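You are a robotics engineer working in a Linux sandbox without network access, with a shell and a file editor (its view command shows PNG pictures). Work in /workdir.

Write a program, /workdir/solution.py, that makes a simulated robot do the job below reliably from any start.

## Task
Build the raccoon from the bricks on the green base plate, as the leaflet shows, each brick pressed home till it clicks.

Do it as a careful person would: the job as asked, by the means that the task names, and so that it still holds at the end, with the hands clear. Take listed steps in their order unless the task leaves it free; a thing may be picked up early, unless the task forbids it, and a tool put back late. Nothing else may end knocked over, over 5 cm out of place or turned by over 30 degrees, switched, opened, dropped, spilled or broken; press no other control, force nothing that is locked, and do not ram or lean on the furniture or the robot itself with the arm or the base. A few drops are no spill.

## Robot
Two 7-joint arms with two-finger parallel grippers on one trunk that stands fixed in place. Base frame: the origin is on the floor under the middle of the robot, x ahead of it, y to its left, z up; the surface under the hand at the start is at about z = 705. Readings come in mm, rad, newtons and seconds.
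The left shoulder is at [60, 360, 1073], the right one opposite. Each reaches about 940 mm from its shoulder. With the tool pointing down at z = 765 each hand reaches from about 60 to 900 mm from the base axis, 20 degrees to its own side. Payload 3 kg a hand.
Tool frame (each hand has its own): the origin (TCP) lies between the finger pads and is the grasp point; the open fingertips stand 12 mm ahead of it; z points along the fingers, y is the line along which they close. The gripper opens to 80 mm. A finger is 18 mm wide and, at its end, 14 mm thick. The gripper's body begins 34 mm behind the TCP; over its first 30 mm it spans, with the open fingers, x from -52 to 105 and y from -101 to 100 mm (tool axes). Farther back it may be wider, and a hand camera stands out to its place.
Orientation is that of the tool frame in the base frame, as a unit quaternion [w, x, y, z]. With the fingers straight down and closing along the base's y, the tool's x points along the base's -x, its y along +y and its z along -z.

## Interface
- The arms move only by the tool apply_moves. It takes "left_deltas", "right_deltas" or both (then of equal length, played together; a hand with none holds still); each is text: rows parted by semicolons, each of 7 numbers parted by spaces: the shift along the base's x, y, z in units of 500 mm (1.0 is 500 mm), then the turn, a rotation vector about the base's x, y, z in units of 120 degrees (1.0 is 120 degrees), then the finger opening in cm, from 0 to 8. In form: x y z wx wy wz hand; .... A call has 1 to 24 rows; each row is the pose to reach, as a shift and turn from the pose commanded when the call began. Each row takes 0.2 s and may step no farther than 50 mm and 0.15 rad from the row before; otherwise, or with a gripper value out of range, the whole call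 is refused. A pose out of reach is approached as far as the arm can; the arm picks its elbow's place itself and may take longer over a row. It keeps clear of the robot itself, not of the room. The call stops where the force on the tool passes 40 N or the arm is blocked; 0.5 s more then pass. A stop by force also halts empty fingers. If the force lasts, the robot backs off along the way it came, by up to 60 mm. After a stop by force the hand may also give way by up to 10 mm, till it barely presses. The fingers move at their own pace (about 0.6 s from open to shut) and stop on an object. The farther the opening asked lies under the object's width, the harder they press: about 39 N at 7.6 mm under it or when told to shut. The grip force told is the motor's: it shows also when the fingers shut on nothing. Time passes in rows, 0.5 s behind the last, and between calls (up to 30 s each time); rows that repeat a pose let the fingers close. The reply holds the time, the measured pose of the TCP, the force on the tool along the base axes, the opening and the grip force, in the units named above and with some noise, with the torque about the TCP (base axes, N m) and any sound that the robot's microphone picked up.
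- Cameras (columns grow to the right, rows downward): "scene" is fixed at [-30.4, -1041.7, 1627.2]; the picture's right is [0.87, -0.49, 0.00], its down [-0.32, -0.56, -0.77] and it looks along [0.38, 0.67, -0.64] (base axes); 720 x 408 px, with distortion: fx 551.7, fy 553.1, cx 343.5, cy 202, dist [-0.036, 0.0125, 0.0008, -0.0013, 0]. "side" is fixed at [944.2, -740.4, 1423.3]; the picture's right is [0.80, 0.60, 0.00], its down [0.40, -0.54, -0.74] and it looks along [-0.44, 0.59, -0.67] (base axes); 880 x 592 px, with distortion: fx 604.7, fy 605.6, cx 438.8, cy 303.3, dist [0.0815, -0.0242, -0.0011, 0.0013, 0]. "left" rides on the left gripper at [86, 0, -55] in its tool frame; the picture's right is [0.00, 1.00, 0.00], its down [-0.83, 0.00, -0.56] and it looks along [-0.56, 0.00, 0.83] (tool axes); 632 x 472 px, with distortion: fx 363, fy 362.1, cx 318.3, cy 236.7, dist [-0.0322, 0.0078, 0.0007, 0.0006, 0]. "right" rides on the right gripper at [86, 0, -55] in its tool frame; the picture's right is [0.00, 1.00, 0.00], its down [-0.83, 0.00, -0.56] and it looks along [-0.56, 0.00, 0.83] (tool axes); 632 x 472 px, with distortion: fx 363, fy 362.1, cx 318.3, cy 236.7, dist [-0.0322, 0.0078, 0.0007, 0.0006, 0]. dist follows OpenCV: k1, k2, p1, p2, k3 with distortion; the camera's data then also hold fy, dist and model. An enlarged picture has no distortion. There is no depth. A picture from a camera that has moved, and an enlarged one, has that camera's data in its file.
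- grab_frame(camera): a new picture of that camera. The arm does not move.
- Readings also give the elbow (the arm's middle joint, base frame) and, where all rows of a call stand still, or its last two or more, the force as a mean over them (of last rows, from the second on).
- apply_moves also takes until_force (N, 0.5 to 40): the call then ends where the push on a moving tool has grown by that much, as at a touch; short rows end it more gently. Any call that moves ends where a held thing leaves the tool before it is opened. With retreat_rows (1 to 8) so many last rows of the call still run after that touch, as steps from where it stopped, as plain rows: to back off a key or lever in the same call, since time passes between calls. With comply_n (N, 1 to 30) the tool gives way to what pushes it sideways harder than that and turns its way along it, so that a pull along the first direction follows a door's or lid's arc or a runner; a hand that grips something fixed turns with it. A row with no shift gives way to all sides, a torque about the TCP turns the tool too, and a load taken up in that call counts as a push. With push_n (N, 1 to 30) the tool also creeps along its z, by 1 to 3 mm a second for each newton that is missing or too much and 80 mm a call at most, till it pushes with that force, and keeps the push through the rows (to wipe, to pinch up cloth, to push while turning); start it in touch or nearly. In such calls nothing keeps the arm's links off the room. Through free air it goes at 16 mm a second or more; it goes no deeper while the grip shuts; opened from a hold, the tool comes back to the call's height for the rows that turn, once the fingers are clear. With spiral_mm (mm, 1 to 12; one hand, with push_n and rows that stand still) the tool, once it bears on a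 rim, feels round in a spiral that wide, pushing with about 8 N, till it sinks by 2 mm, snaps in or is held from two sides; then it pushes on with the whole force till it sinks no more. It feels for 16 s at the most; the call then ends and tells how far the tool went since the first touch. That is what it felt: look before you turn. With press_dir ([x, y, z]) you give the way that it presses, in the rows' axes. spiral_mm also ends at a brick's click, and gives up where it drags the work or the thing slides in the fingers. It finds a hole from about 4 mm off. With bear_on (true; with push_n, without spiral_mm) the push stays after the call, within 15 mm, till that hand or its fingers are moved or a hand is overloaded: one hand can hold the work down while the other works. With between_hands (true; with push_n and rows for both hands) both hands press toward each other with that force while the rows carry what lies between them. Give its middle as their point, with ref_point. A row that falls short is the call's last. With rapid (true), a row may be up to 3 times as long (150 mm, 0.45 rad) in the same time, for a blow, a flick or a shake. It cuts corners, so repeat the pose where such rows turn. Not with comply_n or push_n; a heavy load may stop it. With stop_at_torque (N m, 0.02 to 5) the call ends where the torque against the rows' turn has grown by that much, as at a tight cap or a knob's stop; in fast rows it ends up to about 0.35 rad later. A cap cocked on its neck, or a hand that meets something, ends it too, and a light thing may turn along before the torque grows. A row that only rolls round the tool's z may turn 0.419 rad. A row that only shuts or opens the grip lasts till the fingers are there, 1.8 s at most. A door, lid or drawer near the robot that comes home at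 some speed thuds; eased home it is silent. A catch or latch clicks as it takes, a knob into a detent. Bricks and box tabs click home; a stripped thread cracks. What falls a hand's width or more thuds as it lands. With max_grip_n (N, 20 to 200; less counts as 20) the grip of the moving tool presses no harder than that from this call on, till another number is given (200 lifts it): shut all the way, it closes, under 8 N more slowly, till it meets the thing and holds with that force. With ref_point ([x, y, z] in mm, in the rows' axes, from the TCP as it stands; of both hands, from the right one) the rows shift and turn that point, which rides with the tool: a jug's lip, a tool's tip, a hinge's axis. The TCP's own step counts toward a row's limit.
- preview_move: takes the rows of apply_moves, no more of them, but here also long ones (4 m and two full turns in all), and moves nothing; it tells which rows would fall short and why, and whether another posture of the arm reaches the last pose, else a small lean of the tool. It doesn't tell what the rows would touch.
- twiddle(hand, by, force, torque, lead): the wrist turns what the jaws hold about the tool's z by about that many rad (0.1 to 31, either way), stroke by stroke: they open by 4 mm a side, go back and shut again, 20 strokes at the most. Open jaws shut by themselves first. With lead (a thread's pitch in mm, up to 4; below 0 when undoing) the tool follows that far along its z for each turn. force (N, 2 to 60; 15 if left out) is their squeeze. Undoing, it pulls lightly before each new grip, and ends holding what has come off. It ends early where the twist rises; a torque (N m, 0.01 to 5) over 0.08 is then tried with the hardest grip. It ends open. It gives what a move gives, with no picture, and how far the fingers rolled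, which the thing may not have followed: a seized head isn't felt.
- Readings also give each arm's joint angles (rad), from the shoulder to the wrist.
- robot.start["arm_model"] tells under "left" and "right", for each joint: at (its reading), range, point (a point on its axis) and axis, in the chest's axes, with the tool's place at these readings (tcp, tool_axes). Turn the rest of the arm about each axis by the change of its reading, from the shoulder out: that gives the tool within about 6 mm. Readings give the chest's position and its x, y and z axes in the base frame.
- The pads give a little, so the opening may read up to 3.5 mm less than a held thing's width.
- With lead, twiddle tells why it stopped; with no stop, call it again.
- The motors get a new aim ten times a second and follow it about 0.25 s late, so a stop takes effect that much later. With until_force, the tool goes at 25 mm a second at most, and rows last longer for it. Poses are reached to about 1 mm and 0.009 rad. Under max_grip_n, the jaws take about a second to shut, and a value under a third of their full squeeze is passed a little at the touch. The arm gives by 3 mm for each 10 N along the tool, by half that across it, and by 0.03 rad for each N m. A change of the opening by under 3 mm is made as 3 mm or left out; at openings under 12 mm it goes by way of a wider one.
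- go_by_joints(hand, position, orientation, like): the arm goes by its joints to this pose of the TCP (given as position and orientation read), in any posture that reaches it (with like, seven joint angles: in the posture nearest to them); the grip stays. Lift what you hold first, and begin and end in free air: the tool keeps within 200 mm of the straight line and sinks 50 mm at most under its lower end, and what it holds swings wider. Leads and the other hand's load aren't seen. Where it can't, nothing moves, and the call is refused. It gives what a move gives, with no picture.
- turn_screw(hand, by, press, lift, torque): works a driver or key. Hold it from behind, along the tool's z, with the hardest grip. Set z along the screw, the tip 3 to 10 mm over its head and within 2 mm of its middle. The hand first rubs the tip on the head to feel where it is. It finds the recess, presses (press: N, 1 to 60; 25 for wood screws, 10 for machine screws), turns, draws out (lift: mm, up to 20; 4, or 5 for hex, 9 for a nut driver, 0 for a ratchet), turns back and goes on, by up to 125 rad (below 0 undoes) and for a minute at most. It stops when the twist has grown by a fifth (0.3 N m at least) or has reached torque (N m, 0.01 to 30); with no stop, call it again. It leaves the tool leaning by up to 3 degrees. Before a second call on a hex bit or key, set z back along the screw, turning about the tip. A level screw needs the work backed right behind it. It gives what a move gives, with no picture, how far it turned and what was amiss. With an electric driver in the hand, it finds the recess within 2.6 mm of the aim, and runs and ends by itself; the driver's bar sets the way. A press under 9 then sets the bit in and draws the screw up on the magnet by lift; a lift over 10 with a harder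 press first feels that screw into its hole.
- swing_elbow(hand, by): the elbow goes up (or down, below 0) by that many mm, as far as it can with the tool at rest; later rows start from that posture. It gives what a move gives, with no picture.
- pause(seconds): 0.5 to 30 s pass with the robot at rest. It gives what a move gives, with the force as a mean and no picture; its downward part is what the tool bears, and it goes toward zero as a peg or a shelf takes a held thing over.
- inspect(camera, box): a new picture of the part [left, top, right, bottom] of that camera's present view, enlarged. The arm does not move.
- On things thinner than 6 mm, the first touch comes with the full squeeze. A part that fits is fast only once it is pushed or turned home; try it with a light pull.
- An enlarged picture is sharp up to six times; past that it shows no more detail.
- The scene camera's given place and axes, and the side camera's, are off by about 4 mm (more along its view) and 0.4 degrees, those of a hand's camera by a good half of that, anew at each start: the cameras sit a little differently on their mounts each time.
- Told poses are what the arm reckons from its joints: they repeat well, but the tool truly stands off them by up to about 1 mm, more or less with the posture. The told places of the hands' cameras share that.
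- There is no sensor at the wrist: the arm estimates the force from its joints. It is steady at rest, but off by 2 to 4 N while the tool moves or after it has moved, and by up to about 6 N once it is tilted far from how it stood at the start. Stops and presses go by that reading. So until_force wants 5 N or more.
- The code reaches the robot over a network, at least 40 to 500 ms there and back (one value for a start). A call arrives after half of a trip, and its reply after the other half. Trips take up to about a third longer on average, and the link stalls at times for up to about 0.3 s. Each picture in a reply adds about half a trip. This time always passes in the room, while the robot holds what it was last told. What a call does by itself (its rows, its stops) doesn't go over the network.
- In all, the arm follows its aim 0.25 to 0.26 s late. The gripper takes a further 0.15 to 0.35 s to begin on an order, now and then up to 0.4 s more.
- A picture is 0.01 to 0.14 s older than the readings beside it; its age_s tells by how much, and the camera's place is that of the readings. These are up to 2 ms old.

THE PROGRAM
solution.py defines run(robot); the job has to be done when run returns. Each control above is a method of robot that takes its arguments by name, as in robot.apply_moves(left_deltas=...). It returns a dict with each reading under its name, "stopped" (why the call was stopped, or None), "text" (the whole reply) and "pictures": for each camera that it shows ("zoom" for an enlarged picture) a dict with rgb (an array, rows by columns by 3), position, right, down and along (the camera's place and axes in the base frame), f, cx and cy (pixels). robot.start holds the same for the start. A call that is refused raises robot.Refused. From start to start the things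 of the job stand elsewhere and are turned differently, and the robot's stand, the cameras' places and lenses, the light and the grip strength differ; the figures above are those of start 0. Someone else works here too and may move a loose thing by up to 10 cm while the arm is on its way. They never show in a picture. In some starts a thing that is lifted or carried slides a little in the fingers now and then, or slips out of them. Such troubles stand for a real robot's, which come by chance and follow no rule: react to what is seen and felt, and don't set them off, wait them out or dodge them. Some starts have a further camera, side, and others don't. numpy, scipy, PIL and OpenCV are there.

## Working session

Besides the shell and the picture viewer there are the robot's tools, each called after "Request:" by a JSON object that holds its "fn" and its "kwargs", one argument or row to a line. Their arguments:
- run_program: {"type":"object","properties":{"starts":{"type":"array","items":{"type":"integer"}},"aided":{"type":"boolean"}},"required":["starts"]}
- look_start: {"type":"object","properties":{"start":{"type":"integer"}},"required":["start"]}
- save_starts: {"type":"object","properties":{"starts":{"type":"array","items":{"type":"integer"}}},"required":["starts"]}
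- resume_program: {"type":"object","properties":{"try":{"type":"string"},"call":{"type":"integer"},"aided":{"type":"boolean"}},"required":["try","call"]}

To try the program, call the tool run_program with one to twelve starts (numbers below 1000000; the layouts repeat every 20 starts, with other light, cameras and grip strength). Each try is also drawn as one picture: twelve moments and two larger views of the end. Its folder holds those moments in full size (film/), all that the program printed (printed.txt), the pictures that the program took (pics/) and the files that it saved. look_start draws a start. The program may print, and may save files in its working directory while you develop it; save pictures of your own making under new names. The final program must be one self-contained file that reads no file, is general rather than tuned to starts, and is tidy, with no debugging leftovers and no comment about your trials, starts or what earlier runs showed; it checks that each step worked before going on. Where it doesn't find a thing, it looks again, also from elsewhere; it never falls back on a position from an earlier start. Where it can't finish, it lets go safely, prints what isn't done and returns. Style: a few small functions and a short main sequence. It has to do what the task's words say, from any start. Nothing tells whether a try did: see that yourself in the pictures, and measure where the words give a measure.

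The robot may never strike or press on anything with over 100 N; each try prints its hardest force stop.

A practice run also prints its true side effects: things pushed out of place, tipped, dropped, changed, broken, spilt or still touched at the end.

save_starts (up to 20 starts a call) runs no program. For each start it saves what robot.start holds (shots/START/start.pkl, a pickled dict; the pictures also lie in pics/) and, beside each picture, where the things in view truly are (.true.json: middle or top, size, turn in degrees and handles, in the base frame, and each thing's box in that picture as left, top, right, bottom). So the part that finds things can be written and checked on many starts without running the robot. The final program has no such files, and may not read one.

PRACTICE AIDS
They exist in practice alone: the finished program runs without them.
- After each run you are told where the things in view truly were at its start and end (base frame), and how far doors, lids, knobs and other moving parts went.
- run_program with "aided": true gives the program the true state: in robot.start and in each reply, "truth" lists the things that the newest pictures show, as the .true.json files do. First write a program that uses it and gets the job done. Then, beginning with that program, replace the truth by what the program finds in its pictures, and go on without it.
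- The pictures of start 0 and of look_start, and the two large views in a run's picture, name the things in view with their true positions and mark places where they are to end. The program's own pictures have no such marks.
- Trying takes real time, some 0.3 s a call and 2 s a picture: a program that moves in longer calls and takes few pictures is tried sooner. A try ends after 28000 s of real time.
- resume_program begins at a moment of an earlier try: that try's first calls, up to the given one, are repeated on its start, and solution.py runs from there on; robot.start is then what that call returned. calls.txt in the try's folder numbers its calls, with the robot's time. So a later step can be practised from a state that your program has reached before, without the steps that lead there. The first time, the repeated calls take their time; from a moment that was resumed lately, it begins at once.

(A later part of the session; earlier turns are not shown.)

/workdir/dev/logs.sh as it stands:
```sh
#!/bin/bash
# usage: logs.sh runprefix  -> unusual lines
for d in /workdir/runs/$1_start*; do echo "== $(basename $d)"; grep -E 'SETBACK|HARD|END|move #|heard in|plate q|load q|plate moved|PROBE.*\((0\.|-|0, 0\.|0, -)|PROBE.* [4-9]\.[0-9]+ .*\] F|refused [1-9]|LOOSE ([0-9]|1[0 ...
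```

Request:
{"fn": "run_program", "kwargs": {
  "starts": [1,5,6,7,8,9,10,11,12,13,14,15]
}}

```text
start 1: the program ran to its end; ended at 221 s after 207 calls; force stops 1, the hardest at 40 N; side effects: none; picture: runs/017_start1/film.png
truly, at the start (base frame, mm): light green base plate middle [429.0, -176.0, 710.0], turned -2.0 degrees; black two-by-three brick middle [442.0, 117.0, 723.0], turned 90.0 degrees; black two-by-three brick middle [406.0, -464.0, 723.0], turned -91.0 degrees; black two-by-two brick middle [463.0, -460.0, 723.0], turned -125.0 degrees; grey two-by-six brick middle [523.0, -508.0, 723.0], turned 98.0 degrees; white two-by-two brick middle [513.0, 51.0, 723.0], turned 85.0 degrees; white two-by-two brick middle [515.0, 225.0, 723.0], turned 85.0 degrees; grey two-by-two sloped brick middle [350.0, -694.0, 717.0], turned -99.0 degrees; grey two-by-two sloped brick middle [336.0, -446.0, 723.0], turned -111.0 degrees; black two-by-two sloped brick middle [370.0, 92.0, 723.0], turned 90.0 degrees; white two-by-four brick middle [443.0, 210.0, 723.0], turned -90.0 degrees; black two-by-six brick middle [374.0, 202.0, 723.0], turned -92.0 degrees; grey two-by-four brick middle [511.0, 139.0, 723.0], turned 90.0 degrees; black two-by-two sloped brick middle [354.0, -584.0, 723.0], turned 91.0 degrees; black two-by-two sloped brick middle [527.0, -609.0, 723.0], turned 14.0 degrees; blue stacking ring middle [635.0, -420.0, 714.0], turned -90.0 degrees
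truly, at the end (base frame, mm): light green base plate middle [429.0, -178.0, 710.0], turned -2.0 degrees; black two-by-three brick middle [381.0, -184.0, 723.0], turned 88.0 degrees; black two-by-three brick middle [445.0, -186.0, 723.0], turned -92.0 degrees; black two-by-two brick middle [477.0, -179.0, 723.0], turned 178.0 degrees; grey two-by-six brick middle [413.0, -177.0, 742.0], turned -2.0 degrees; white two-by-two brick middle [477.0, -179.0, 742.0], turned -2.0 degrees; white two-by-two brick middle [515.0, 225.0, 723.0], turned 85.0 degrees; grey two-by-two sloped brick middle [350.0, -694.0, 717.0], turned -99.0 degrees; grey two-by-two sloped brick middle [381.0, -176.0, 761.0], turned 178.0 degrees; black two-by-two sloped brick middle [370.0, 92.0, 723.0], turned 90.0 degrees; white two-by-four brick middle [443.0, 210.0, 723.0], turned -90.0 degrees; black two-by-six brick middle [374.0, 202.0, 723.0], turned -92.0 degrees; grey two-by-four brick middle [511.0, 139.0, 723.0], turned 90.0 degrees; black two-by-two sloped brick middle [354.0, -584.0, 723.0], turned 91.0 degrees; black two-by-two sloped brick middle [527.0, -609.0, 723.0], turned 14.0 degrees; wooden play tray middle [435.0, -500.0, 712.0], turned -90.0 degrees
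truly, parts that move: left birch drawer slides from 0 (shut) to 304 (open) mm: 0 at the start, 0 to 0 on the way, 0 at the end
Not done: no click

start 5: the program ran to its end; ended at 516 s after 437 calls; force stops 1, the hardest at 40 N; side effects: none; picture: runs/017_start5/film.png
truly, at the start (base frame, mm): light green base plate middle [381.0, -199.0, 710.0], turned -91.0 degrees; black two-by-three brick middle [371.0, 52.0, 723.0], turned 85.0 degrees; black two-by-three brick middle [310.0, -430.0, 723.0], turned -168.0 degrees; black two-by-two brick middle [452.0, -394.0, 723.0], turned 85.0 degrees; grey two-by-six brick middle [379.0, -415.0, 723.0], turned 83.0 degrees; white two-by-two brick middle [436.0, -20.0, 723.0], turned 79.0 degrees; white two-by-two brick middle [453.0, 153.0, 723.0], turned 80.0 degrees; grey two-by-two sloped brick middle [338.0, -633.0, 717.0], turned -68.0 degrees; grey two-by-two sloped brick middle [308.0, -525.0, 723.0], turned -160.0 degrees; black two-by-two sloped brick middle [296.0, 34.0, 723.0], turned 85.0 degrees; white two-by-four brick middle [380.0, 145.0, 723.0], turned -95.0 degrees; black two-by-six brick middle [311.0, 143.0, 723.0], turned -97.0 degrees; grey two-by-four brick middle [441.0, 68.0, 723.0], turned 84.0 degrees; black two-by-two sloped brick middle [357.0, -573.0, 723.0], turned 85.0 degrees; black two-by-two sloped brick middle [400.0, -517.0, 723.0], turned 153.0 degrees; leaflet middle [673.0, 3.0, 838.0], turned -83.0 degrees
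truly, at the end (base frame, mm): light green base plate middle [383.0, -202.0, 710.0], turned -91.0 degrees; black two-by-three brick middle [376.0, -154.0, 723.0], turned -1.0 degrees; black two-by-three brick middle [375.0, -218.0, 723.0], turned 179.0 degrees; black two-by-two brick middle [382.0, -250.0, 723.0], turned 179.0 degrees; grey two-by-six brick middle [384.0, -186.0, 742.0], turned 89.0 degrees; white two-by-two brick middle [382.0, -250.0, 742.0], turned 89.0 degrees; white two-by-two brick middle [384.0, -186.0, 762.0], turned 89.0 degrees; grey two-by-two sloped brick middle [383.0, -218.0, 762.0], turned -91.0 degrees; grey two-by-two sloped brick middle [384.0, -154.0, 762.0], turned 89.0 degrees; black two-by-two sloped brick middle [383.0, -250.0, 762.0], turned 89.0 degrees; white two-by-four brick middle [384.0, -186.0, 781.0], turned -91.0 degrees; black two-by-six brick middle [384.0, -186.0, 800.0], turned -91.0 degrees; grey two-by-four brick middle [384.0, -186.0, 819.0], turned 89.0 degrees; black two-by-two sloped brick middle [384.0, -202.0, 839.0], turned 89.0 degrees; black two-by-two sloped brick middle [384.0, -170.0, 838.0], turned -91.0 degrees; green hexagon block middle [608.0, -599.0, 724.0], turned -39.0 degrees
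truly, parts that move: left birch drawer slides from 0 (shut) to 304 (open) mm: 0 at the start, 0 to 0 on the way, 0 at the end; shape sorter lid turns from 0 (shut) to 115 (open) degrees: -0 at the start, -0 to -0 on the way, -0 at the end; middle birch drawer slides from 0 (shut) to 304 (open) mm: 0 at the start, 0 to 0 on the way, 0 at the end

start 6: the program ran to its end; ended at 492 s after 422 calls; force stops 0; side effects: none; picture: runs/017_start6/film.png
truly, at the start (base frame, mm): light green base plate middle [342.0, -138.0, 710.0], turned 175.0 degrees; black two-by-three brick middle [384.0, 168.0, 723.0], turned 102.0 degrees; black two-by-three brick middle [300.0, -366.0, 723.0], turned -106.0 degrees; black two-by-two brick middle [329.0, -522.0, 723.0], turned -58.0 degrees; grey two-by-six brick middle [459.0, -383.0, 723.0], turned 179.0 degrees; white two-by-two brick middle [469.0, 119.0, 723.0], turned 97.0 degrees; white two-by-two brick middle [433.0, 289.0, 723.0], turned 97.0 degrees; grey two-by-two sloped brick middle [442.0, -515.0, 723.0], turned -113.0 degrees; grey two-by-two sloped brick middle [469.0, -441.0, 723.0], turned -133.0 degrees; black two-by-two sloped brick middle [319.0, 129.0, 723.0], turned 102.0 degrees; white two-by-four brick middle [366.0, 260.0, 723.0], turned -78.0 degrees; black two-by-six brick middle [301.0, 237.0, 723.0], turned -80.0 degrees; grey two-by-four brick middle [447.0, 204.0, 723.0], turned 102.0 degrees; black two-by-two sloped brick middle [305.0, -643.0, 717.0], turned -14.0 degrees; black two-by-two sloped brick middle [411.0, -569.0, 723.0], turned -10.0 degrees; leaflet middle [694.0, -9.0, 838.0], turned -90.0 degrees
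truly, at the end (base frame, mm): light green base plate middle [345.0, -145.0, 710.0], turned 174.0 degrees; black two-by-three brick middle [296.0, -148.0, 723.0], turned 84.0 degrees; black two-by-three brick middle [360.0, -154.0, 723.0], turned -96.0 degrees; black two-by-two brick middle [393.0, -149.0, 723.0], turned -96.0 degrees; grey two-by-six brick middle [329.0, -143.0, 742.0], turned -6.0 degrees; white two-by-two brick middle [393.0, -149.0, 742.0], turned -6.0 degrees; white two-by-two brick middle [329.0, -143.0, 762.0], turned -6.0 degrees; grey two-by-two sloped brick middle [361.0, -146.0, 762.0], turned -5.0 degrees; grey two-by-two sloped brick middle [297.0, -140.0, 761.0], turned 174.0 degrees; black two-by-two sloped brick middle [313.0, -142.0, 839.0], turned -6.0 degrees; white two-by-four brick middle [329.0, -143.0, 781.0], turned 174.0 degrees; black two-by-six brick middle [329.0, -143.0, 800.0], turned 174.0 degrees; grey two-by-four brick middle [329.0, -143.0, 819.0], turned -6.0 degrees; black two-by-two sloped brick middle [345.0, -145.0, 838.0], turned 174.0 degrees; black two-by-two sloped brick middle [393.0, -149.0, 762.0], turned 174.0 degrees; wooden play tray middle [388.0, 182.0, 712.0], turned -79.0 degrees
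truly, parts that move: left birch drawer slides from 0 (shut) to 304 (open) mm: 0 at the start, 0 to 0 on the way, 0 at the end; middle birch drawer slides from 0 (shut) to 304 (open) mm: 0 at the start, 0 to 0 on the way, 0 at the end

start 7: the program ran to its end; ended at 446 s after 405 calls; force stops 1, the hardest at 40 N; side effects: none; picture: runs/017_start7/film.png
truly, at the start (base frame, mm): light green base plate middle [396.0, -165.0, 710.0], turned 82.0 degrees; black two-by-three brick middle [373.0, 127.0, 723.0], turned 89.0 degrees; black two-by-three brick middle [304.0, -471.0, 723.0], turned 92.0 degrees; black two-by-two brick middle [463.0, -572.0, 723.0], turned 114.0 degrees; grey two-by-six brick middle [376.0, -417.0, 723.0], turned 92.0 degrees; white two-by-two brick middle [444.0, 59.0, 723.0], turned 83.0 degrees; white two-by-two brick middle [449.0, 233.0, 723.0], turned 84.0 degrees; grey two-by-two sloped brick middle [318.0, -375.0, 723.0], turned -57.0 degrees; grey two-by-two sloped brick middle [430.0, -516.0, 723.0], turned 159.0 degrees; black two-by-two sloped brick middle [301.0, 103.0, 723.0], turned 89.0 degrees; white two-by-four brick middle [377.0, 220.0, 723.0], turned -91.0 degrees; black two-by-six brick middle [308.0, 213.0, 723.0], turned -93.0 degrees; grey two-by-four brick middle [443.0, 147.0, 723.0], turned 88.0 degrees; black two-by-two sloped brick middle [427.0, -380.0, 723.0], turned 103.0 degrees; black two-by-two sloped brick middle [433.0, -441.0, 723.0], turned 6.0 degrees; leaflet middle [649.0, -22.0, 838.0], turned -91.0 degrees
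truly, at the end (base frame, mm): light green base plate middle [400.0, -167.0, 710.0], turned 81.0 degrees; black two-by-three brick middle [400.0, -118.0, 723.0], turned -9.0 degrees; black two-by-three brick middle [390.0, -182.0, 723.0], turned -9.0 degrees; black two-by-two brick middle [393.0, -214.0, 723.0], turned 171.0 degrees; grey two-by-six brick middle [403.0, -151.0, 742.0], turned 81.0 degrees; white two-by-two brick middle [393.0, -214.0, 742.0], turned 81.0 degrees; white two-by-two brick middle [403.0, -151.0, 762.0], turned 81.0 degrees; grey two-by-two sloped brick middle [408.0, -119.0, 762.0], turned 81.0 degrees; grey two-by-two sloped brick middle [398.0, -183.0, 762.0], turned -99.0 degrees; black two-by-two sloped brick middle [393.0, -214.0, 762.0], turned 81.0 degrees; white two-by-four brick middle [403.0, -151.0, 781.0], turned -99.0 degrees; black two-by-six brick middle [403.0, -151.0, 800.0], turned -99.0 degrees; grey two-by-four brick middle [403.0, -151.0, 819.0], turned 81.0 degrees; black two-by-two sloped brick middle [406.0, -135.0, 838.0], turned -99.0 degrees; black two-by-two sloped brick middle [401.0, -167.0, 838.0], turned 81.0 degrees; wooden play tray middle [385.0, -466.0, 712.0], turned -89.0 degrees
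truly, parts that move: left birch drawer slides from 0 (shut) to 304 (open) mm: 0 at the start, 0 to 0 on the way, 0 at the end

start 8: the program ran to its end; ended at 270 s after 248 calls; force stops 0; side effects: none; picture: runs/017_start8/film.png
truly, at the start (base frame, mm): light green base plate middle [319.0, -172.0, 710.0], turned -59.0 degrees; black two-by-three brick middle [352.0, 130.0, 723.0], turned 90.0 degrees; black two-by-three brick middle [292.0, -520.0, 723.0], turned -11.0 degrees; black two-by-two brick middle [466.0, -559.0, 723.0], turned 80.0 degrees; grey two-by-six brick middle [377.0, -392.0, 723.0], turned 91.0 degrees; white two-by-two brick middle [425.0, 64.0, 723.0], turned 85.0 degrees; white two-by-two brick middle [425.0, 238.0, 723.0], turned 85.0 degrees; grey two-by-two sloped brick middle [365.0, -561.0, 723.0], turned -55.0 degrees; grey two-by-two sloped brick middle [444.0, -481.0, 723.0], turned -61.0 degrees; black two-by-two sloped brick middle [280.0, 104.0, 723.0], turned 90.0 degrees; white two-by-four brick middle [353.0, 223.0, 723.0], turned -90.0 degrees; black two-by-six brick middle [284.0, 214.0, 723.0], turned -92.0 degrees; grey two-by-four brick middle [421.0, 152.0, 723.0], turned 90.0 degrees; black two-by-two sloped brick middle [348.0, -641.0, 717.0], turned 104.0 degrees; black two-by-two sloped brick middle [299.0, -467.0, 723.0], turned 76.0 degrees; leaflet middle [692.0, -27.0, 838.0], turned -77.0 degrees
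truly, at the end (base frame, mm): light green base plate middle [319.0, -173.0, 710.0], turned -58.0 degrees; black two-by-three brick middle [287.0, -136.0, 723.0], turned 32.0 degrees; black two-by-three brick middle [321.0, -191.0, 723.0], turned 32.0 degrees; black two-by-two brick middle [344.0, -214.0, 723.0], turned -148.0 degrees; grey two-by-six brick middle [311.0, -159.0, 742.0], turned 122.0 degrees; white two-by-two brick middle [344.0, -214.0, 742.0], turned 122.0 degrees; white two-by-two brick middle [311.0, -159.0, 762.0], turned 122.0 degrees; grey two-by-two sloped brick middle [294.0, -132.0, 762.0], turned 122.0 degrees; grey two-by-two sloped brick middle [327.0, -187.0, 762.0], turned -58.0 degrees; black two-by-two sloped brick middle [280.0, 104.0, 723.0], turned 90.0 degrees; white two-by-four brick middle [353.0, 223.0, 723.0], turned -90.0 degrees; black two-by-six brick middle [284.0, 214.0, 723.0], turned -92.0 degrees; grey two-by-four brick middle [421.0, 152.0, 723.0], turned 90.0 degrees; black two-by-two sloped brick middle [348.0, -641.0, 717.0], turned 104.0 degrees; black two-by-two sloped brick middle [299.0, -467.0, 723.0], turned 76.0 degrees; wooden play tray middle [359.0, 142.0, 712.0], turned -91.0 degrees
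truly, parts that move: left birch drawer slides from 0 (shut) to 304 (open) mm: 0 at the start, 0 to 0 on the way, 0 at the end
Not done: no click

start 9: the program ran to its end; ended at 486 s after 398 calls; force stops 0; side effects: none; picture: runs/017_start9/film.png
truly, at the start (base frame, mm): light green base plate middle [446.0, -80.0, 710.0], turned -46.0 degrees; black two-by-three brick middle [439.0, 183.0, 723.0], turned 89.0 degrees; black two-by-three brick middle [420.0, -462.0, 723.0], turned 116.0 degrees; black two-by-two brick middle [353.0, -354.0, 723.0], turned 128.0 degrees; grey two-by-six brick middle [425.0, -309.0, 723.0], turned 95.0 degrees; white two-by-two brick middle [510.0, 115.0, 723.0], turned 84.0 degrees; white two-by-two brick middle [514.0, 289.0, 723.0], turned 84.0 degrees; grey two-by-two sloped brick middle [480.0, -416.0, 723.0], turned 115.0 degrees; grey two-by-two sloped brick middle [534.0, -388.0, 723.0], turned -90.0 degrees; black two-by-two sloped brick middle [367.0, 158.0, 723.0], turned 89.0 degrees; white two-by-four brick middle [442.0, 275.0, 723.0], turned -91.0 degrees; black two-by-six brick middle [373.0, 268.0, 723.0], turned -93.0 degrees; grey two-by-four brick middle [509.0, 203.0, 723.0], turned 89.0 degrees; black two-by-two sloped brick middle [347.0, -409.0, 723.0], turned -96.0 degrees; black two-by-two sloped brick middle [354.0, -282.0, 723.0], turned -89.0 degrees; blue stacking ring middle [635.0, -270.0, 714.0], turned -90.0 degrees
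truly, at the end (base frame, mm): light green base plate middle [450.0, -82.0, 710.0], turned -47.0 degrees; black two-by-three brick middle [411.0, -52.0, 723.0], turned 43.0 degrees; black two-by-three brick middle [455.0, -99.0, 723.0], turned 43.0 degrees; black two-by-two brick middle [483.0, -117.0, 723.0], turned -137.0 degrees; grey two-by-six brick middle [439.0, -70.0, 742.0], turned 133.0 degrees; white two-by-two brick middle [483.0, -117.0, 742.0], turned 133.0 degrees; white two-by-two brick middle [439.0, -70.0, 762.0], turned 133.0 degrees; grey two-by-two sloped brick middle [417.0, -47.0, 762.0], turned 133.0 degrees; grey two-by-two sloped brick middle [461.0, -94.0, 762.0], turned -47.0 degrees; black two-by-two sloped brick middle [483.0, -117.0, 762.0], turned 133.0 degrees; white two-by-four brick middle [439.0, -70.0, 781.0], turned -47.0 degrees; black two-by-six brick middle [439.0, -70.0, 800.0], turned -47.0 degrees; grey two-by-four brick middle [439.0, -70.0, 819.0], turned 133.0 degrees; black two-by-two sloped brick middle [347.0, -409.0, 723.0], turned -96.0 degrees; black two-by-two sloped brick middle [428.0, -59.0, 839.0], turned -47.0 degrees; wooden play tray middle [436.0, -357.0, 712.0], turned -87.0 degrees
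truly, parts that move: left birch drawer slides from 0 (shut) to 304 (open) mm: 0 at the start, 0 to 0 on the way, 0 at the end
Not done: no black slope brick is in reach

start 10: the program ran to its end; ended at 261 s after 204 calls; force stops 0; side effects: none; picture: runs/017_start10/film.png
truly, at the start (base frame, mm): light green base plate middle [372.0, -15.0, 710.0], turned 161.0 degrees; black two-by-three brick middle [417.0, 252.0, 723.0], turned 96.0 degrees; black two-by-three brick middle [354.0, -355.0, 723.0], turned 91.0 degrees; black two-by-two brick middle [347.0, -430.0, 723.0], turned -99.0 degrees; grey two-by-six brick middle [417.0, -335.0, 723.0], turned 67.0 degrees; white two-by-two brick middle [495.0, 193.0, 723.0], turned 90.0 degrees; white two-by-two brick middle [480.0, 366.0, 723.0], turned 91.0 degrees; grey two-by-two sloped brick middle [506.0, -334.0, 723.0], turned 74.0 degrees; grey two-by-two sloped brick middle [484.0, -419.0, 723.0], turned 16.0 degrees; black two-by-two sloped brick middle [348.0, 219.0, 723.0], turned 96.0 degrees; white two-by-four brick middle [409.0, 344.0, 723.0], turned -84.0 degrees; black two-by-six brick middle [342.0, 329.0, 723.0], turned -86.0 degrees; grey two-by-four brick middle [484.0, 280.0, 723.0], turned 95.0 degrees; black two-by-two sloped brick middle [375.0, -529.0, 717.0], turned 118.0 degrees; black two-by-two sloped brick middle [353.0, -256.0, 723.0], turned 6.0 degrees; wooden play tray middle [422.0, 264.0, 712.0], turned -86.0 degrees
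truly, at the end (base frame, mm): light green base plate middle [375.0, -15.0, 710.0], turned 162.0 degrees; black two-by-three brick middle [327.0, -8.0, 723.0], turned 72.0 degrees; black two-by-three brick middle [388.0, -28.0, 723.0], turned 72.0 degrees; black two-by-two brick middle [421.0, -30.0, 723.0], turned 72.0 degrees; grey two-by-six brick middle [360.0, -10.0, 742.0], turned 162.0 degrees; white two-by-two brick middle [421.0, -30.0, 742.0], turned 162.0 degrees; white two-by-two brick middle [480.0, 366.0, 723.0], turned 91.0 degrees; grey two-by-two sloped brick middle [506.0, -334.0, 723.0], turned 74.0 degrees; grey two-by-two sloped brick middle [329.0, 0.0, 762.0], turned 162.0 degrees; black two-by-two sloped brick middle [348.0, 219.0, 723.0], turned 96.0 degrees; white two-by-four brick middle [409.0, 344.0, 723.0], turned -84.0 degrees; black two-by-six brick middle [342.0, 329.0, 723.0], turned -86.0 degrees; grey two-by-four brick middle [484.0, 280.0, 723.0], turned 95.0 degrees; black two-by-two sloped brick middle [375.0, -529.0, 717.0], turned 118.0 degrees; black two-by-two sloped brick middle [353.0, -256.0, 723.0], turned 6.0 degrees; wooden play tray middle [435.0, -350.0, 712.0], turned -90.0 degrees
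truly, parts that move: left birch drawer slides from 0 (shut) to 304 (open) mm: 0 at the start, 0 to 0 on the way, 0 at the end
Not done: no click

start 11: the program ran to its end; ended at 427 s after 408 calls; force stops 0; side effects: none; picture: runs/017_start11/film.png
truly, at the start (base frame, mm): light green base plate middle [416.0, -97.0, 710.0], turned -16.0 degrees; black two-by-three brick middle [455.0, 153.0, 723.0], turned 90.0 degrees; black two-by-three brick middle [403.0, -543.0, 723.0], turned 70.0 degrees; black two-by-two brick middle [550.0, -382.0, 723.0], turned 86.0 degrees; grey two-by-six brick middle [483.0, -385.0, 723.0], turned 90.0 degrees; white two-by-two brick middle [526.0, 86.0, 723.0], turned 84.0 degrees; white two-by-two brick middle [529.0, 260.0, 723.0], turned 85.0 degrees; grey two-by-two sloped brick middle [467.0, -560.0, 723.0], turned -93.0 degrees; grey two-by-two sloped brick middle [548.0, -532.0, 723.0], turned -148.0 degrees; black two-by-two sloped brick middle [382.0, 128.0, 723.0], turned 90.0 degrees; white two-by-four brick middle [456.0, 246.0, 723.0], turned -90.0 degrees; black two-by-six brick middle [388.0, 238.0, 723.0], turned -92.0 degrees; grey two-by-four brick middle [524.0, 174.0, 723.0], turned 89.0 degrees; black two-by-two sloped brick middle [581.0, -427.0, 723.0], turned 179.0 degrees; black two-by-two sloped brick middle [425.0, -370.0, 723.0], turned 84.0 degrees; wooden play tray middle [490.0, -434.0, 712.0], turned -91.0 degrees
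truly, at the end (base frame, mm): light green base plate middle [419.0, -100.0, 710.0], turned -16.0 degrees; black two-by-three brick middle [371.0, -95.0, 723.0], turned 74.0 degrees; black two-by-three brick middle [432.0, -112.0, 723.0], turned 74.0 degrees; black two-by-two brick middle [465.0, -114.0, 723.0], turned 164.0 degrees; grey two-by-six brick middle [404.0, -96.0, 742.0], turned 164.0 degrees; white two-by-two brick middle [404.0, -96.0, 762.0], turned 164.0 degrees; white two-by-two brick middle [465.0, -114.0, 742.0], turned 164.0 degrees; grey two-by-two sloped brick middle [434.0, -105.0, 762.0], turned -16.0 degrees; grey two-by-two sloped brick middle [373.0, -87.0, 761.0], turned 164.0 degrees; black two-by-two sloped brick middle [419.0, -100.0, 838.0], turned 164.0 degrees; white two-by-four brick middle [404.0, -96.0, 781.0], turned -16.0 degrees; black two-by-six brick middle [404.0, -96.0, 800.0], turned -16.0 degrees; grey two-by-four brick middle [404.0, -96.0, 819.0], turned 164.0 degrees; black two-by-two sloped brick middle [389.0, -91.0, 839.0], turned -16.0 degrees; black two-by-two sloped brick middle [465.0, -114.0, 762.0], turned 164.0 degrees; wooden play tray middle [461.0, 165.0, 712.0], turned -92.0 degrees
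truly, parts that move: left birch drawer slides from 0 (shut) to 304 (open) mm: 0 at the start, 0 to 0 on the way, 0 at the end

start 12: the program ran to its end; ended at 405 s after 333 calls; force stops 0; side effects: brick raccoon is still touched; picture: runs/017_start12/film.png
truly, at the start (base frame, mm): light green base plate middle [374.0, -1.0, 710.0], turned -55.0 degrees; black two-by-three brick middle [422.0, 261.0, 723.0], turned 90.0 degrees; black two-by-three brick middle [410.0, -298.0, 723.0], turned -58.0 degrees; black two-by-two brick middle [367.0, -410.0, 723.0], turned -142.0 degrees; grey two-by-six brick middle [506.0, -263.0, 723.0], turned -138.0 degrees; white two-by-two brick middle [494.0, 195.0, 723.0], turned 85.0 degrees; white two-by-two brick middle [496.0, 369.0, 723.0], turned 85.0 degrees; grey two-by-two sloped brick middle [454.0, -451.0, 723.0], turned 16.0 degrees; grey two-by-two sloped brick middle [523.0, -416.0, 723.0], turned 51.0 degrees; black two-by-two sloped brick middle [350.0, 236.0, 723.0], turned 90.0 degrees; white two-by-four brick middle [424.0, 354.0, 723.0], turned -90.0 degrees; black two-by-six brick middle [355.0, 346.0, 723.0], turned -92.0 degrees; grey two-by-four brick middle [492.0, 283.0, 723.0], turned 90.0 degrees; black two-by-two sloped brick middle [477.0, -350.0, 723.0], turned -5.0 degrees; black two-by-two sloped brick middle [354.0, -264.0, 723.0], turned -91.0 degrees; wooden play tray middle [429.0, 274.0, 712.0], turned -92.0 degrees
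truly, at the end (base frame, mm): light green base plate middle [435.0, 430.0, 892.0], turned 0.0 degrees; black two-by-three brick middle [387.0, 422.0, 904.0], turned 90.0 degrees; black two-by-three brick middle [450.0, 422.0, 905.0], turned -90.0 degrees; black two-by-two brick middle [483.0, 430.0, 905.0], turned 0.0 degrees; grey two-by-six brick middle [418.0, 430.0, 924.0], turned 0.0 degrees; white two-by-two brick middle [483.0, 430.0, 924.0], turned 180.0 degrees; white two-by-two brick middle [418.0, 430.0, 943.0], turned 90.0 degrees; grey two-by-two sloped brick middle [450.0, 430.0, 943.0], turned 0.0 degrees; grey two-by-two sloped brick middle [386.0, 430.0, 943.0], turned 180.0 degrees; black two-by-two sloped brick middle [350.0, 236.0, 723.0], turned 90.0 degrees; white two-by-four brick middle [419.0, 430.0, 964.0], turned 0.0 degrees; black two-by-six brick middle [419.0, 430.0, 986.0], turned 0.0 degrees; grey two-by-four brick middle [492.0, 283.0, 723.0], turned 90.0 degrees; black two-by-two sloped brick middle [483.0, 430.0, 943.0], turned 180.0 degrees; black two-by-two sloped brick middle [354.0, -264.0, 723.0], turned -91.0 degrees; wooden play tray middle [434.0, -342.0, 712.0], turned -89.0 degrees
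truly, parts that move: left birch drawer slides from 0 (shut) to 304 (open) mm: 0 at the start, 0 to 0 on the way, 0 at the end
Not done: the brick does not find its studs

start 13: the program ran to its end; ended at 483 s after 412 calls; force stops 0; side effects: none; picture: runs/017_start13/film.png
truly, at the start (base frame, mm): light green base plate middle [310.0, -35.0, 710.0], turned -121.0 degrees; black two-by-three brick middle [391.0, 240.0, 723.0], turned 95.0 degrees; black two-by-three brick middle [376.0, -327.0, 723.0], turned -122.0 degrees; black two-by-two brick middle [283.0, -364.0, 723.0], turned 86.0 degrees; grey two-by-six brick middle [427.0, -206.0, 723.0], turned -148.0 degrees; white two-by-two brick middle [468.0, 181.0, 723.0], turned 90.0 degrees; white two-by-two brick middle [454.0, 354.0, 723.0], turned 90.0 degrees; grey two-by-two sloped brick middle [432.0, -485.0, 717.0], turned -130.0 degrees; grey two-by-two sloped brick middle [455.0, -314.0, 723.0], turned 101.0 degrees; black two-by-two sloped brick middle [321.0, 208.0, 723.0], turned 95.0 degrees; white two-by-four brick middle [384.0, 333.0, 723.0], turned -85.0 degrees; black two-by-six brick middle [316.0, 318.0, 723.0], turned -87.0 degrees; grey two-by-four brick middle [458.0, 268.0, 723.0], turned 95.0 degrees; black two-by-two sloped brick middle [473.0, -379.0, 723.0], turned -148.0 degrees; black two-by-two sloped brick middle [314.0, -248.0, 723.0], turned 11.0 degrees; blue stacking ring middle [585.0, -220.0, 714.0], turned -90.0 degrees
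truly, at the end (base frame, mm): light green base plate middle [315.0, -34.0, 710.0], turned -121.0 degrees; black two-by-three brick middle [300.0, -43.0, 723.0], turned 149.0 degrees; black two-by-three brick middle [332.0, 12.0, 723.0], turned -31.0 degrees; black two-by-two brick middle [290.0, -75.0, 723.0], turned 59.0 degrees; grey two-by-six brick middle [323.0, -20.0, 742.0], turned -121.0 degrees; white two-by-two brick middle [290.0, -75.0, 742.0], turned 59.0 degrees; white two-by-two brick middle [323.0, -20.0, 762.0], turned 59.0 degrees; grey two-by-two sloped brick middle [307.0, -47.0, 762.0], turned -121.0 degrees; grey two-by-two sloped brick middle [339.0, 8.0, 762.0], turned 59.0 degrees; black two-by-two sloped brick middle [290.0, -75.0, 762.0], turned 59.0 degrees; white two-by-four brick middle [323.0, -20.0, 781.0], turned -121.0 degrees; black two-by-six brick middle [323.0, -20.0, 800.0], turned -121.0 degrees; grey two-by-four brick middle [323.0, -20.0, 819.0], turned 59.0 degrees; black two-by-two sloped brick middle [331.0, -6.0, 839.0], turned -121.0 degrees; black two-by-two sloped brick middle [315.0, -34.0, 839.0], turned 59.0 degrees; wooden play tray middle [397.0, 253.0, 712.0], turned -86.0 degrees
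truly, parts that move: left birch drawer slides from 0 (shut) to 304 (open) mm: 0 at the start, 0 to 0 on the way, 0 at the end; shape sorter lid turns from 0 (shut) to 115 (open) degrees: -0 at the start, -0 to -0 on the way, -0 at the end; middle birch drawer slides from 0 (shut) to 304 (open) mm: 0 at the start, 0 to 0 on the way, 0 at the end

start 14: the program ran to its end; ended at 533 s after 407 calls; force stops 0; side effects: none; picture: runs/017_start14/film.png
truly, at the start (base frame, mm): light green base plate middle [471.0, -140.0, 710.0], turned -97.0 degrees; black two-by-three brick middle [442.0, 148.0, 723.0], turned 92.0 degrees; black two-by-three brick middle [423.0, -583.0, 723.0], turned -170.0 degrees; black two-by-two brick middle [485.0, -383.0, 723.0], turned 96.0 degrees; grey two-by-six brick middle [417.0, -417.0, 723.0], turned 94.0 degrees; white two-by-two brick middle [516.0, 84.0, 723.0], turned 86.0 degrees; white two-by-two brick middle [513.0, 258.0, 723.0], turned 87.0 degrees; grey two-by-two sloped brick middle [520.0, -570.0, 723.0], turned -44.0 degrees; grey two-by-two sloped brick middle [333.0, -518.0, 723.0], turned -163.0 degrees; black two-by-two sloped brick middle [371.0, 121.0, 723.0], turned 91.0 degrees; white two-by-four brick middle [441.0, 241.0, 723.0], turned -89.0 degrees; black two-by-six brick middle [373.0, 231.0, 723.0], turned -91.0 degrees; grey two-by-four brick middle [511.0, 172.0, 723.0], turned 91.0 degrees; black two-by-two sloped brick middle [472.0, -512.0, 723.0], turned -15.0 degrees; black two-by-two sloped brick middle [346.0, -389.0, 723.0], turned -90.0 degrees; wooden play tray middle [449.0, 161.0, 712.0], turned -90.0 degrees
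truly, at the end (base frame, mm): light green base plate middle [475.0, -143.0, 710.0], turned -98.0 degrees; black two-by-three brick middle [465.0, -158.0, 723.0], turned -8.0 degrees; black two-by-three brick middle [474.0, -94.0, 723.0], turned 172.0 degrees; black two-by-two brick middle [468.0, -190.0, 723.0], turned 172.0 degrees; grey two-by-six brick middle [477.0, -127.0, 742.0], turned 82.0 degrees; white two-by-two brick middle [468.0, -190.0, 742.0], turned 82.0 degrees; white two-by-two brick middle [477.0, -127.0, 762.0], turned 82.0 degrees; grey two-by-two sloped brick middle [482.0, -95.0, 762.0], turned 82.0 degrees; grey two-by-two sloped brick middle [473.0, -159.0, 762.0], turned -98.0 degrees; black two-by-two sloped brick middle [475.0, -143.0, 838.0], turned 82.0 degrees; white two-by-four brick middle [477.0, -127.0, 781.0], turned -98.0 degrees; black two-by-six brick middle [477.0, -127.0, 800.0], turned -98.0 degrees; grey two-by-four brick middle [477.0, -127.0, 819.0], turned 82.0 degrees; black two-by-two sloped brick middle [468.0, -191.0, 762.0], turned 82.0 degrees; black two-by-two sloped brick middle [479.0, -111.0, 839.0], turned -98.0 degrees; wooden play tray middle [428.0, -466.0, 712.0], turned -88.0 degrees
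truly, parts that move: left birch drawer slides from 0 (shut) to 304 (open) mm: 0 at the start, 0 to 0 on the way, 0 at the end

start 15: the program ran to its end; ended at 466 s after 428 calls; force stops 0; side effects: none; picture: runs/017_start15/film.png
truly, at the start (base frame, mm): light green base plate middle [472.0, -107.0, 710.0], turned -176.0 degrees; black two-by-three brick middle [500.0, 165.0, 723.0], turned 92.0 degrees; black two-by-three brick middle [538.0, -508.0, 723.0], turned 62.0 degrees; black two-by-two brick middle [551.0, -435.0, 723.0], turned -117.0 degrees; grey two-by-six brick middle [564.0, -306.0, 723.0], turned 19.0 degrees; white two-by-two brick middle [574.0, 101.0, 723.0], turned 86.0 degrees; white two-by-two brick middle [570.0, 275.0, 723.0], turned 87.0 degrees; grey two-by-two sloped brick middle [497.0, -587.0, 717.0], turned 153.0 degrees; grey two-by-two sloped brick middle [476.0, -510.0, 723.0], turned -93.0 degrees; black two-by-two sloped brick middle [429.0, 138.0, 723.0], turned 92.0 degrees; white two-by-four brick middle [499.0, 258.0, 723.0], turned -88.0 degrees; black two-by-six brick middle [430.0, 247.0, 723.0], turned -90.0 degrees; grey two-by-four brick middle [569.0, 189.0, 723.0], turned 91.0 degrees; black two-by-two sloped brick middle [606.0, -471.0, 723.0], turned -114.0 degrees; black two-by-two sloped brick middle [431.0, -448.0, 723.0], turned 76.0 degrees; wooden play tray middle [535.0, -400.0, 712.0], turned -90.0 degrees
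truly, at the end (base frame, mm): light green base plate middle [478.0, -108.0, 710.0], turned -176.0 degrees; black two-by-three brick middle [461.0, -101.0, 723.0], turned 94.0 degrees; black two-by-three brick middle [525.0, -97.0, 723.0], turned 94.0 degrees; black two-by-two brick middle [430.0, -112.0, 723.0], turned -176.0 degrees; grey two-by-six brick middle [494.0, -107.0, 742.0], turned 4.0 degrees; white two-by-two brick middle [494.0, -107.0, 761.0], turned 4.0 degrees; white two-by-two brick middle [430.0, -112.0, 742.0], turned 4.0 degrees; grey two-by-two sloped brick middle [526.0, -105.0, 762.0], turned 4.0 degrees; grey two-by-two sloped brick middle [462.0, -109.0, 761.0], turned -176.0 degrees; black two-by-two sloped brick middle [478.0, -108.0, 839.0], turned 4.0 degrees; white two-by-four brick middle [494.0, -107.0, 781.0], turned -176.0 degrees; black two-by-six brick middle [494.0, -107.0, 800.0], turned -176.0 degrees; grey two-by-four brick middle [494.0, -107.0, 819.0], turned 4.0 degrees; black two-by-two sloped brick middle [509.0, -106.0, 839.0], turned -176.0 degrees; black two-by-two sloped brick middle [430.0, -112.0, 762.0], turned 4.0 degrees; wooden play tray middle [507.0, 177.0, 712.0], turned -90.0 degrees
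truly, parts that move: left birch drawer slides from 0 (shut) to 304 (open) mm: 0 at the start, 0 to 0 on the way, 0 at the end; middle birch drawer slides from 0 (shut) to 304 (open) mm: 0 at the start, 0 to 0 on the way, 0 at the end
```

```bash
cd /workdir
dev/logs.sh 017 250
```

```text
== 017_start1
[175.1 #159]   load q 0.90 moved [ 0.09  0.01 -4.03  0.03  0.06 -0.06]
[213.4 #200]   move #200 right goal [ 383.35 -176.19  753.7 ] miss [ 1.95  0.52  9.68  0.1  -0.08  0.16] F [-2.9  0.   3.5] op 31.5 {} ['stops so far: 1, the hardest at 40 N', 'stopped in row 1 (right hand): the force on the tool passed its limit at 
[213.4 #201]   load q 0.45 moved [ 8.87  1.35  2.44  0.16 -1.23  0.01]
[213.4 #201]   load q 0.82 moved [-0.41  0.    7.02 -0.11  0.9   0.1 ]
[213.4 #202]   HARD grey slope (0, 0) [ 0.12  0.14  0.06 -0.01  0.91  0.  ] F [-2.9  0.   3.5] held [ -3.71   0.07 -12.63]
[221.2 #207] END todo 8 calls 207 real 324 cpu 19
== 017_start10
[249.8 #198]   HARD grey slope (0, 0) [-0.25  0.04 -0.25  0.01 -0.21  0.2 ] F [ 2.  -3.2 31.1] held [  4.45   1.42 -20.58]
[261.2 #204] END todo 8 calls 204 real 372 cpu 18
== 017_start11
[144.1 #129]   load q 0.30 moved [ 5.61 -0.64 -0.56 -0.06 -0.11 -0.65]
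[144.1 #129]   load q 0.91 moved [ 0.01 -1.19 -4.75 -0.02 -0.25  0.04]
[426.7 #404]   move #404 left goal [420.   329.84 994.18] miss [   0.   -110.64  -17.58    0.11   -0.34   -4.24] F [ 1.3 -1.1 -0.7] op 42.0 {} ['the left forearm leant on something, up to 84 N', 'stops so far: 1', 'stopped in row 11 (left hand): the 
[426.7 #404] END todo 0 calls 404 real 673 cpu 27
== 017_start12
[241.5 #195]   move #195 right goal [349.8  36.4 771.4] miss [ 0.31  0.27 -0.01  0.05 -0.1  -0.  ] F [-0.7 -2.7  3.9] op 41.7 {} ['heard: pop']
[348.2 #283] plate q 0.70 stray 0.000 filled 0.94 [374.4   -0.08 705.2    0.     0.    -0.96]
[352.6 #285]   move #285 left goal [353.41 343.89 780.94] miss [-0.17  0.59 29.96 -0.03  0.25  0.02] F [-0.7 -2.1  0.2] op 41.7 {} ['left hand out of reach, approached as far as the arm can: row 11 (row 11: joint 4 at its end (1 is at the shoulder); 
[369.7 #300]   PROBE black 2x6 (0, 0) [0.27 0.13 5.25 0.17 0.05 0.17] F [-1.4 -0.1 19.4] held [ -0.47  -0.69 -21.53]
[373.4 #304]   PROBE black 2x6 (0, 0) [ 0.35  0.17  5.15 -0.    0.12  0.11] F [-5.   1.9 18.5] held [ -0.75  -1.15 -21.22]
[377.2 #308]   PROBE black 2x6 (0.5, 0) [0.44 0.24 5.09 0.01 0.16 0.02] F [-4.4  0.8 18.4] held [ -0.6   -1.08 -21.14]
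[381.0 #312]   PROBE black 2x6 (-0.5, 0) [ 0.48  0.21  5.07 -0.01  0.21  0.02] F [-3.4  0.8 17.4] held [ -0.58  -0.86 -21.34]
[384.7 #316]   PROBE black 2x6 (0, 0.4) [0.51 0.3  5.05 0.07 0.22 0.  ] F [-4.   1.4 17.6] held [ -0.54  -0.87 -21.21]
[388.6 #320]   PROBE black 2x6 (0, -0.4) [ 0.49  0.28  5.01 -0.01  0.24  0.02] F [-4.5  2.8 17.7] held [ -0.58  -1.22 -21.15]
[392.4 #324]   PROBE black 2x6 (0.9, 0) [ 0.61  0.36  4.99 -0.06  0.31 -0.  ] F [-3.7  3.2 18. ] held [ -0.5   -0.77 -21.17]
[396.4 #328]   PROBE black 2x6 (-0.9, 0) [ 0.58  0.45  4.88 -0.04  0.27 -0.01] F [-3.5  0.9 17.4] held [ -0.76  -0.98 -21.39]
[400.4 #332]   PROBE black 2x6 (0, 0) [0.66 0.41 4.82 0.02 0.29 0.  ] F [-3.   0.7 18.4] held [ -0.38  -0.99 -21.19]
[400.4 #332] SETBACK the brick does not find its studs
[404.4 #333] END todo 4 calls 333 real 667 cpu 25
== 017_start13
[133.7 #104] plan 2x2 left cost 2.3 [ 0.   0.  20.5] 42.0 wrist [ 24.45 -12.56] refused 2
[193.6 #155] SETBACK the brick is no longer where it was seen
[297.8 #243]   load q 0.89 moved [ 0.07  0.51 -4.34 -0.06  0.32  0.06]
[352.7 #295]   load q 0.89 moved [-0.22 -0.02 -2.32  0.01  0.51 -0.04]
[449.0 #389] plan slope left cost 0.5 [ 3.   0.  20.5] 42.0 wrist [-56.03 -17.86] refused 1
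[482.5 #412] END todo 0 calls 412 real 784 cpu 30
== 017_start14
[532.8 #407] END todo 0 calls 407 real 820 cpu 27
== 017_start15
[ 96.0 #78] SETBACK the brick is no longer where it was seen
[307.0 #275]   load q 0.95 moved [ 0.33  1.39 -0.88 -0.01 -1.3   0.03]
[333.6 #298]   load q 0.89 moved [-0.26 -1.04 -2.92  0.17 -0.13  0.08]
[361.5 #327]   load q 0.69 moved [-0.67 -0.84 -2.37  0.02  0.22 -0.01]
[361.5 #327]   load q 0.88 moved [ 0.18 -0.89 -2.81 -0.08 -0.09  0.04]
[446.0 #407]   load q 0.93 moved [ 0.06  1.   -0.68  0.   -1.8  -0.02]
[466.0 #428] END todo 0 calls 428 real 728 cpu 31
== 017_start5
[209.8 #179]   move #179 right goal [ 337.07 -630.64  725.89] miss [-0.23  0.04  5.12  0.47 -0.06  0.06] F [0.  3.3 0.4] op 42.0 {'until_force': 12} ["stopped in row 1 (right hand): the force on the tool changed by as much as was asked; the commanded
[209.8 #179] SETBACK the fingers met something beside the brick
[221.4 #190] SETBACK the brick is no longer where it was seen
[301.7 #258]   move #258 right goal [ 337.3  -630.53  725.36] miss [ 1.05 -0.88  5.75 -0.02 -0.18 -0.13] F [0.  3.3 2.3] op 42.0 {'until_force': 12} ['stops so far: 1, the hardest at 40 N', 'stopped in row 1 (right hand): the force on the tool passed
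[301.7 #258] SETBACK the fingers met something beside the brick
[326.1 #275]   move #275 right goal [ 338.22 -470.28  732.9 ] miss [ 0.64 -0.5   5.88  0.06  0.35 -0.21] F [-0.6  2.8 -2.1] op 30.7 {'until_force': 6} ['stops so far: 1, the hardest at 40 N', "stopped in row 1 (right hand): the force on the tool chan
[515.5 #437] END todo 0 calls 437 real 781 cpu 38
== 017_start6
[ 97.9 #77] plan 2x3 left cost 2.6 [ 0.   0.  20.5] 42.0 wrist [10.64  9.5 ] refused 1
[458.6 #396]   move #396 right goal [ 362.53 -545.39  725.91] miss [-0.13  0.19  6.29  0.1   0.24  0.05] F [-1.4  0.4 -1.4] op 30.5 {'until_force': 6} ["stopped in row 1 (right hand): the force on the tool changed by as much as was asked; the command
[491.6 #422] END todo 0 calls 422 real 776 cpu 27
== 017_start7
[195.0 #173] SETBACK the brick is no longer where it was seen
[339.8 #309]   move #309 left goal [420.   643.64 994.89] miss [ -0.3  -23.94  -4.29  -0.    -0.    -2.75] F [ 0.7 -0.5 -0.5] op 41.8 {} ['stops so far: 1, the hardest at 40 N', 'stopped in row 20 (left hand): the force on the tool passed its limit a
[446.2 #405] END todo 0 calls 405 real 720 cpu 33
== 017_start8
[ 64.0 #45] LOOSE 13 2x4:0.43 2x4:0.01 2x2:0.40 2x3:-0.82 2x2:0.37 slope:-0.91 slope:0.08 slope:-0.12 2x3:-0.62 2x6:-0.10 2x2:-0.70 slope:-0.72 slope:-0.70
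[225.3 #200]   load q 0.91 moved [ 0.35 -0.02 -3.66  0.01  0.45 -0.08]
[261.6 #239]   HARD grey slope (0, 0) [ 0.04 -0.04 -0.09 -0.22  0.66  0.02] F [-4.3  2.3 32.1] held [ -3.64  -0.63 -19.38]
[270.1 #244] END todo 6 calls 244 real 397 cpu 20
== 017_start9
[209.5 #156]   load q 0.89 moved [ 0.25  0.25 -2.09 -0.08  0.68 -0.08]
[326.1 #247]   load q 0.90 moved [ 0.89 -0.3  -4.67 -0.06 -2.52 -0.02]
[447.8 #354] plan slope left cost 1.1 [ 3.   0.  20.5] 42.0 wrist [20.83 47.09] refused 2
[485.6 #398] END todo 1 calls 398 real 772 cpu 26
```

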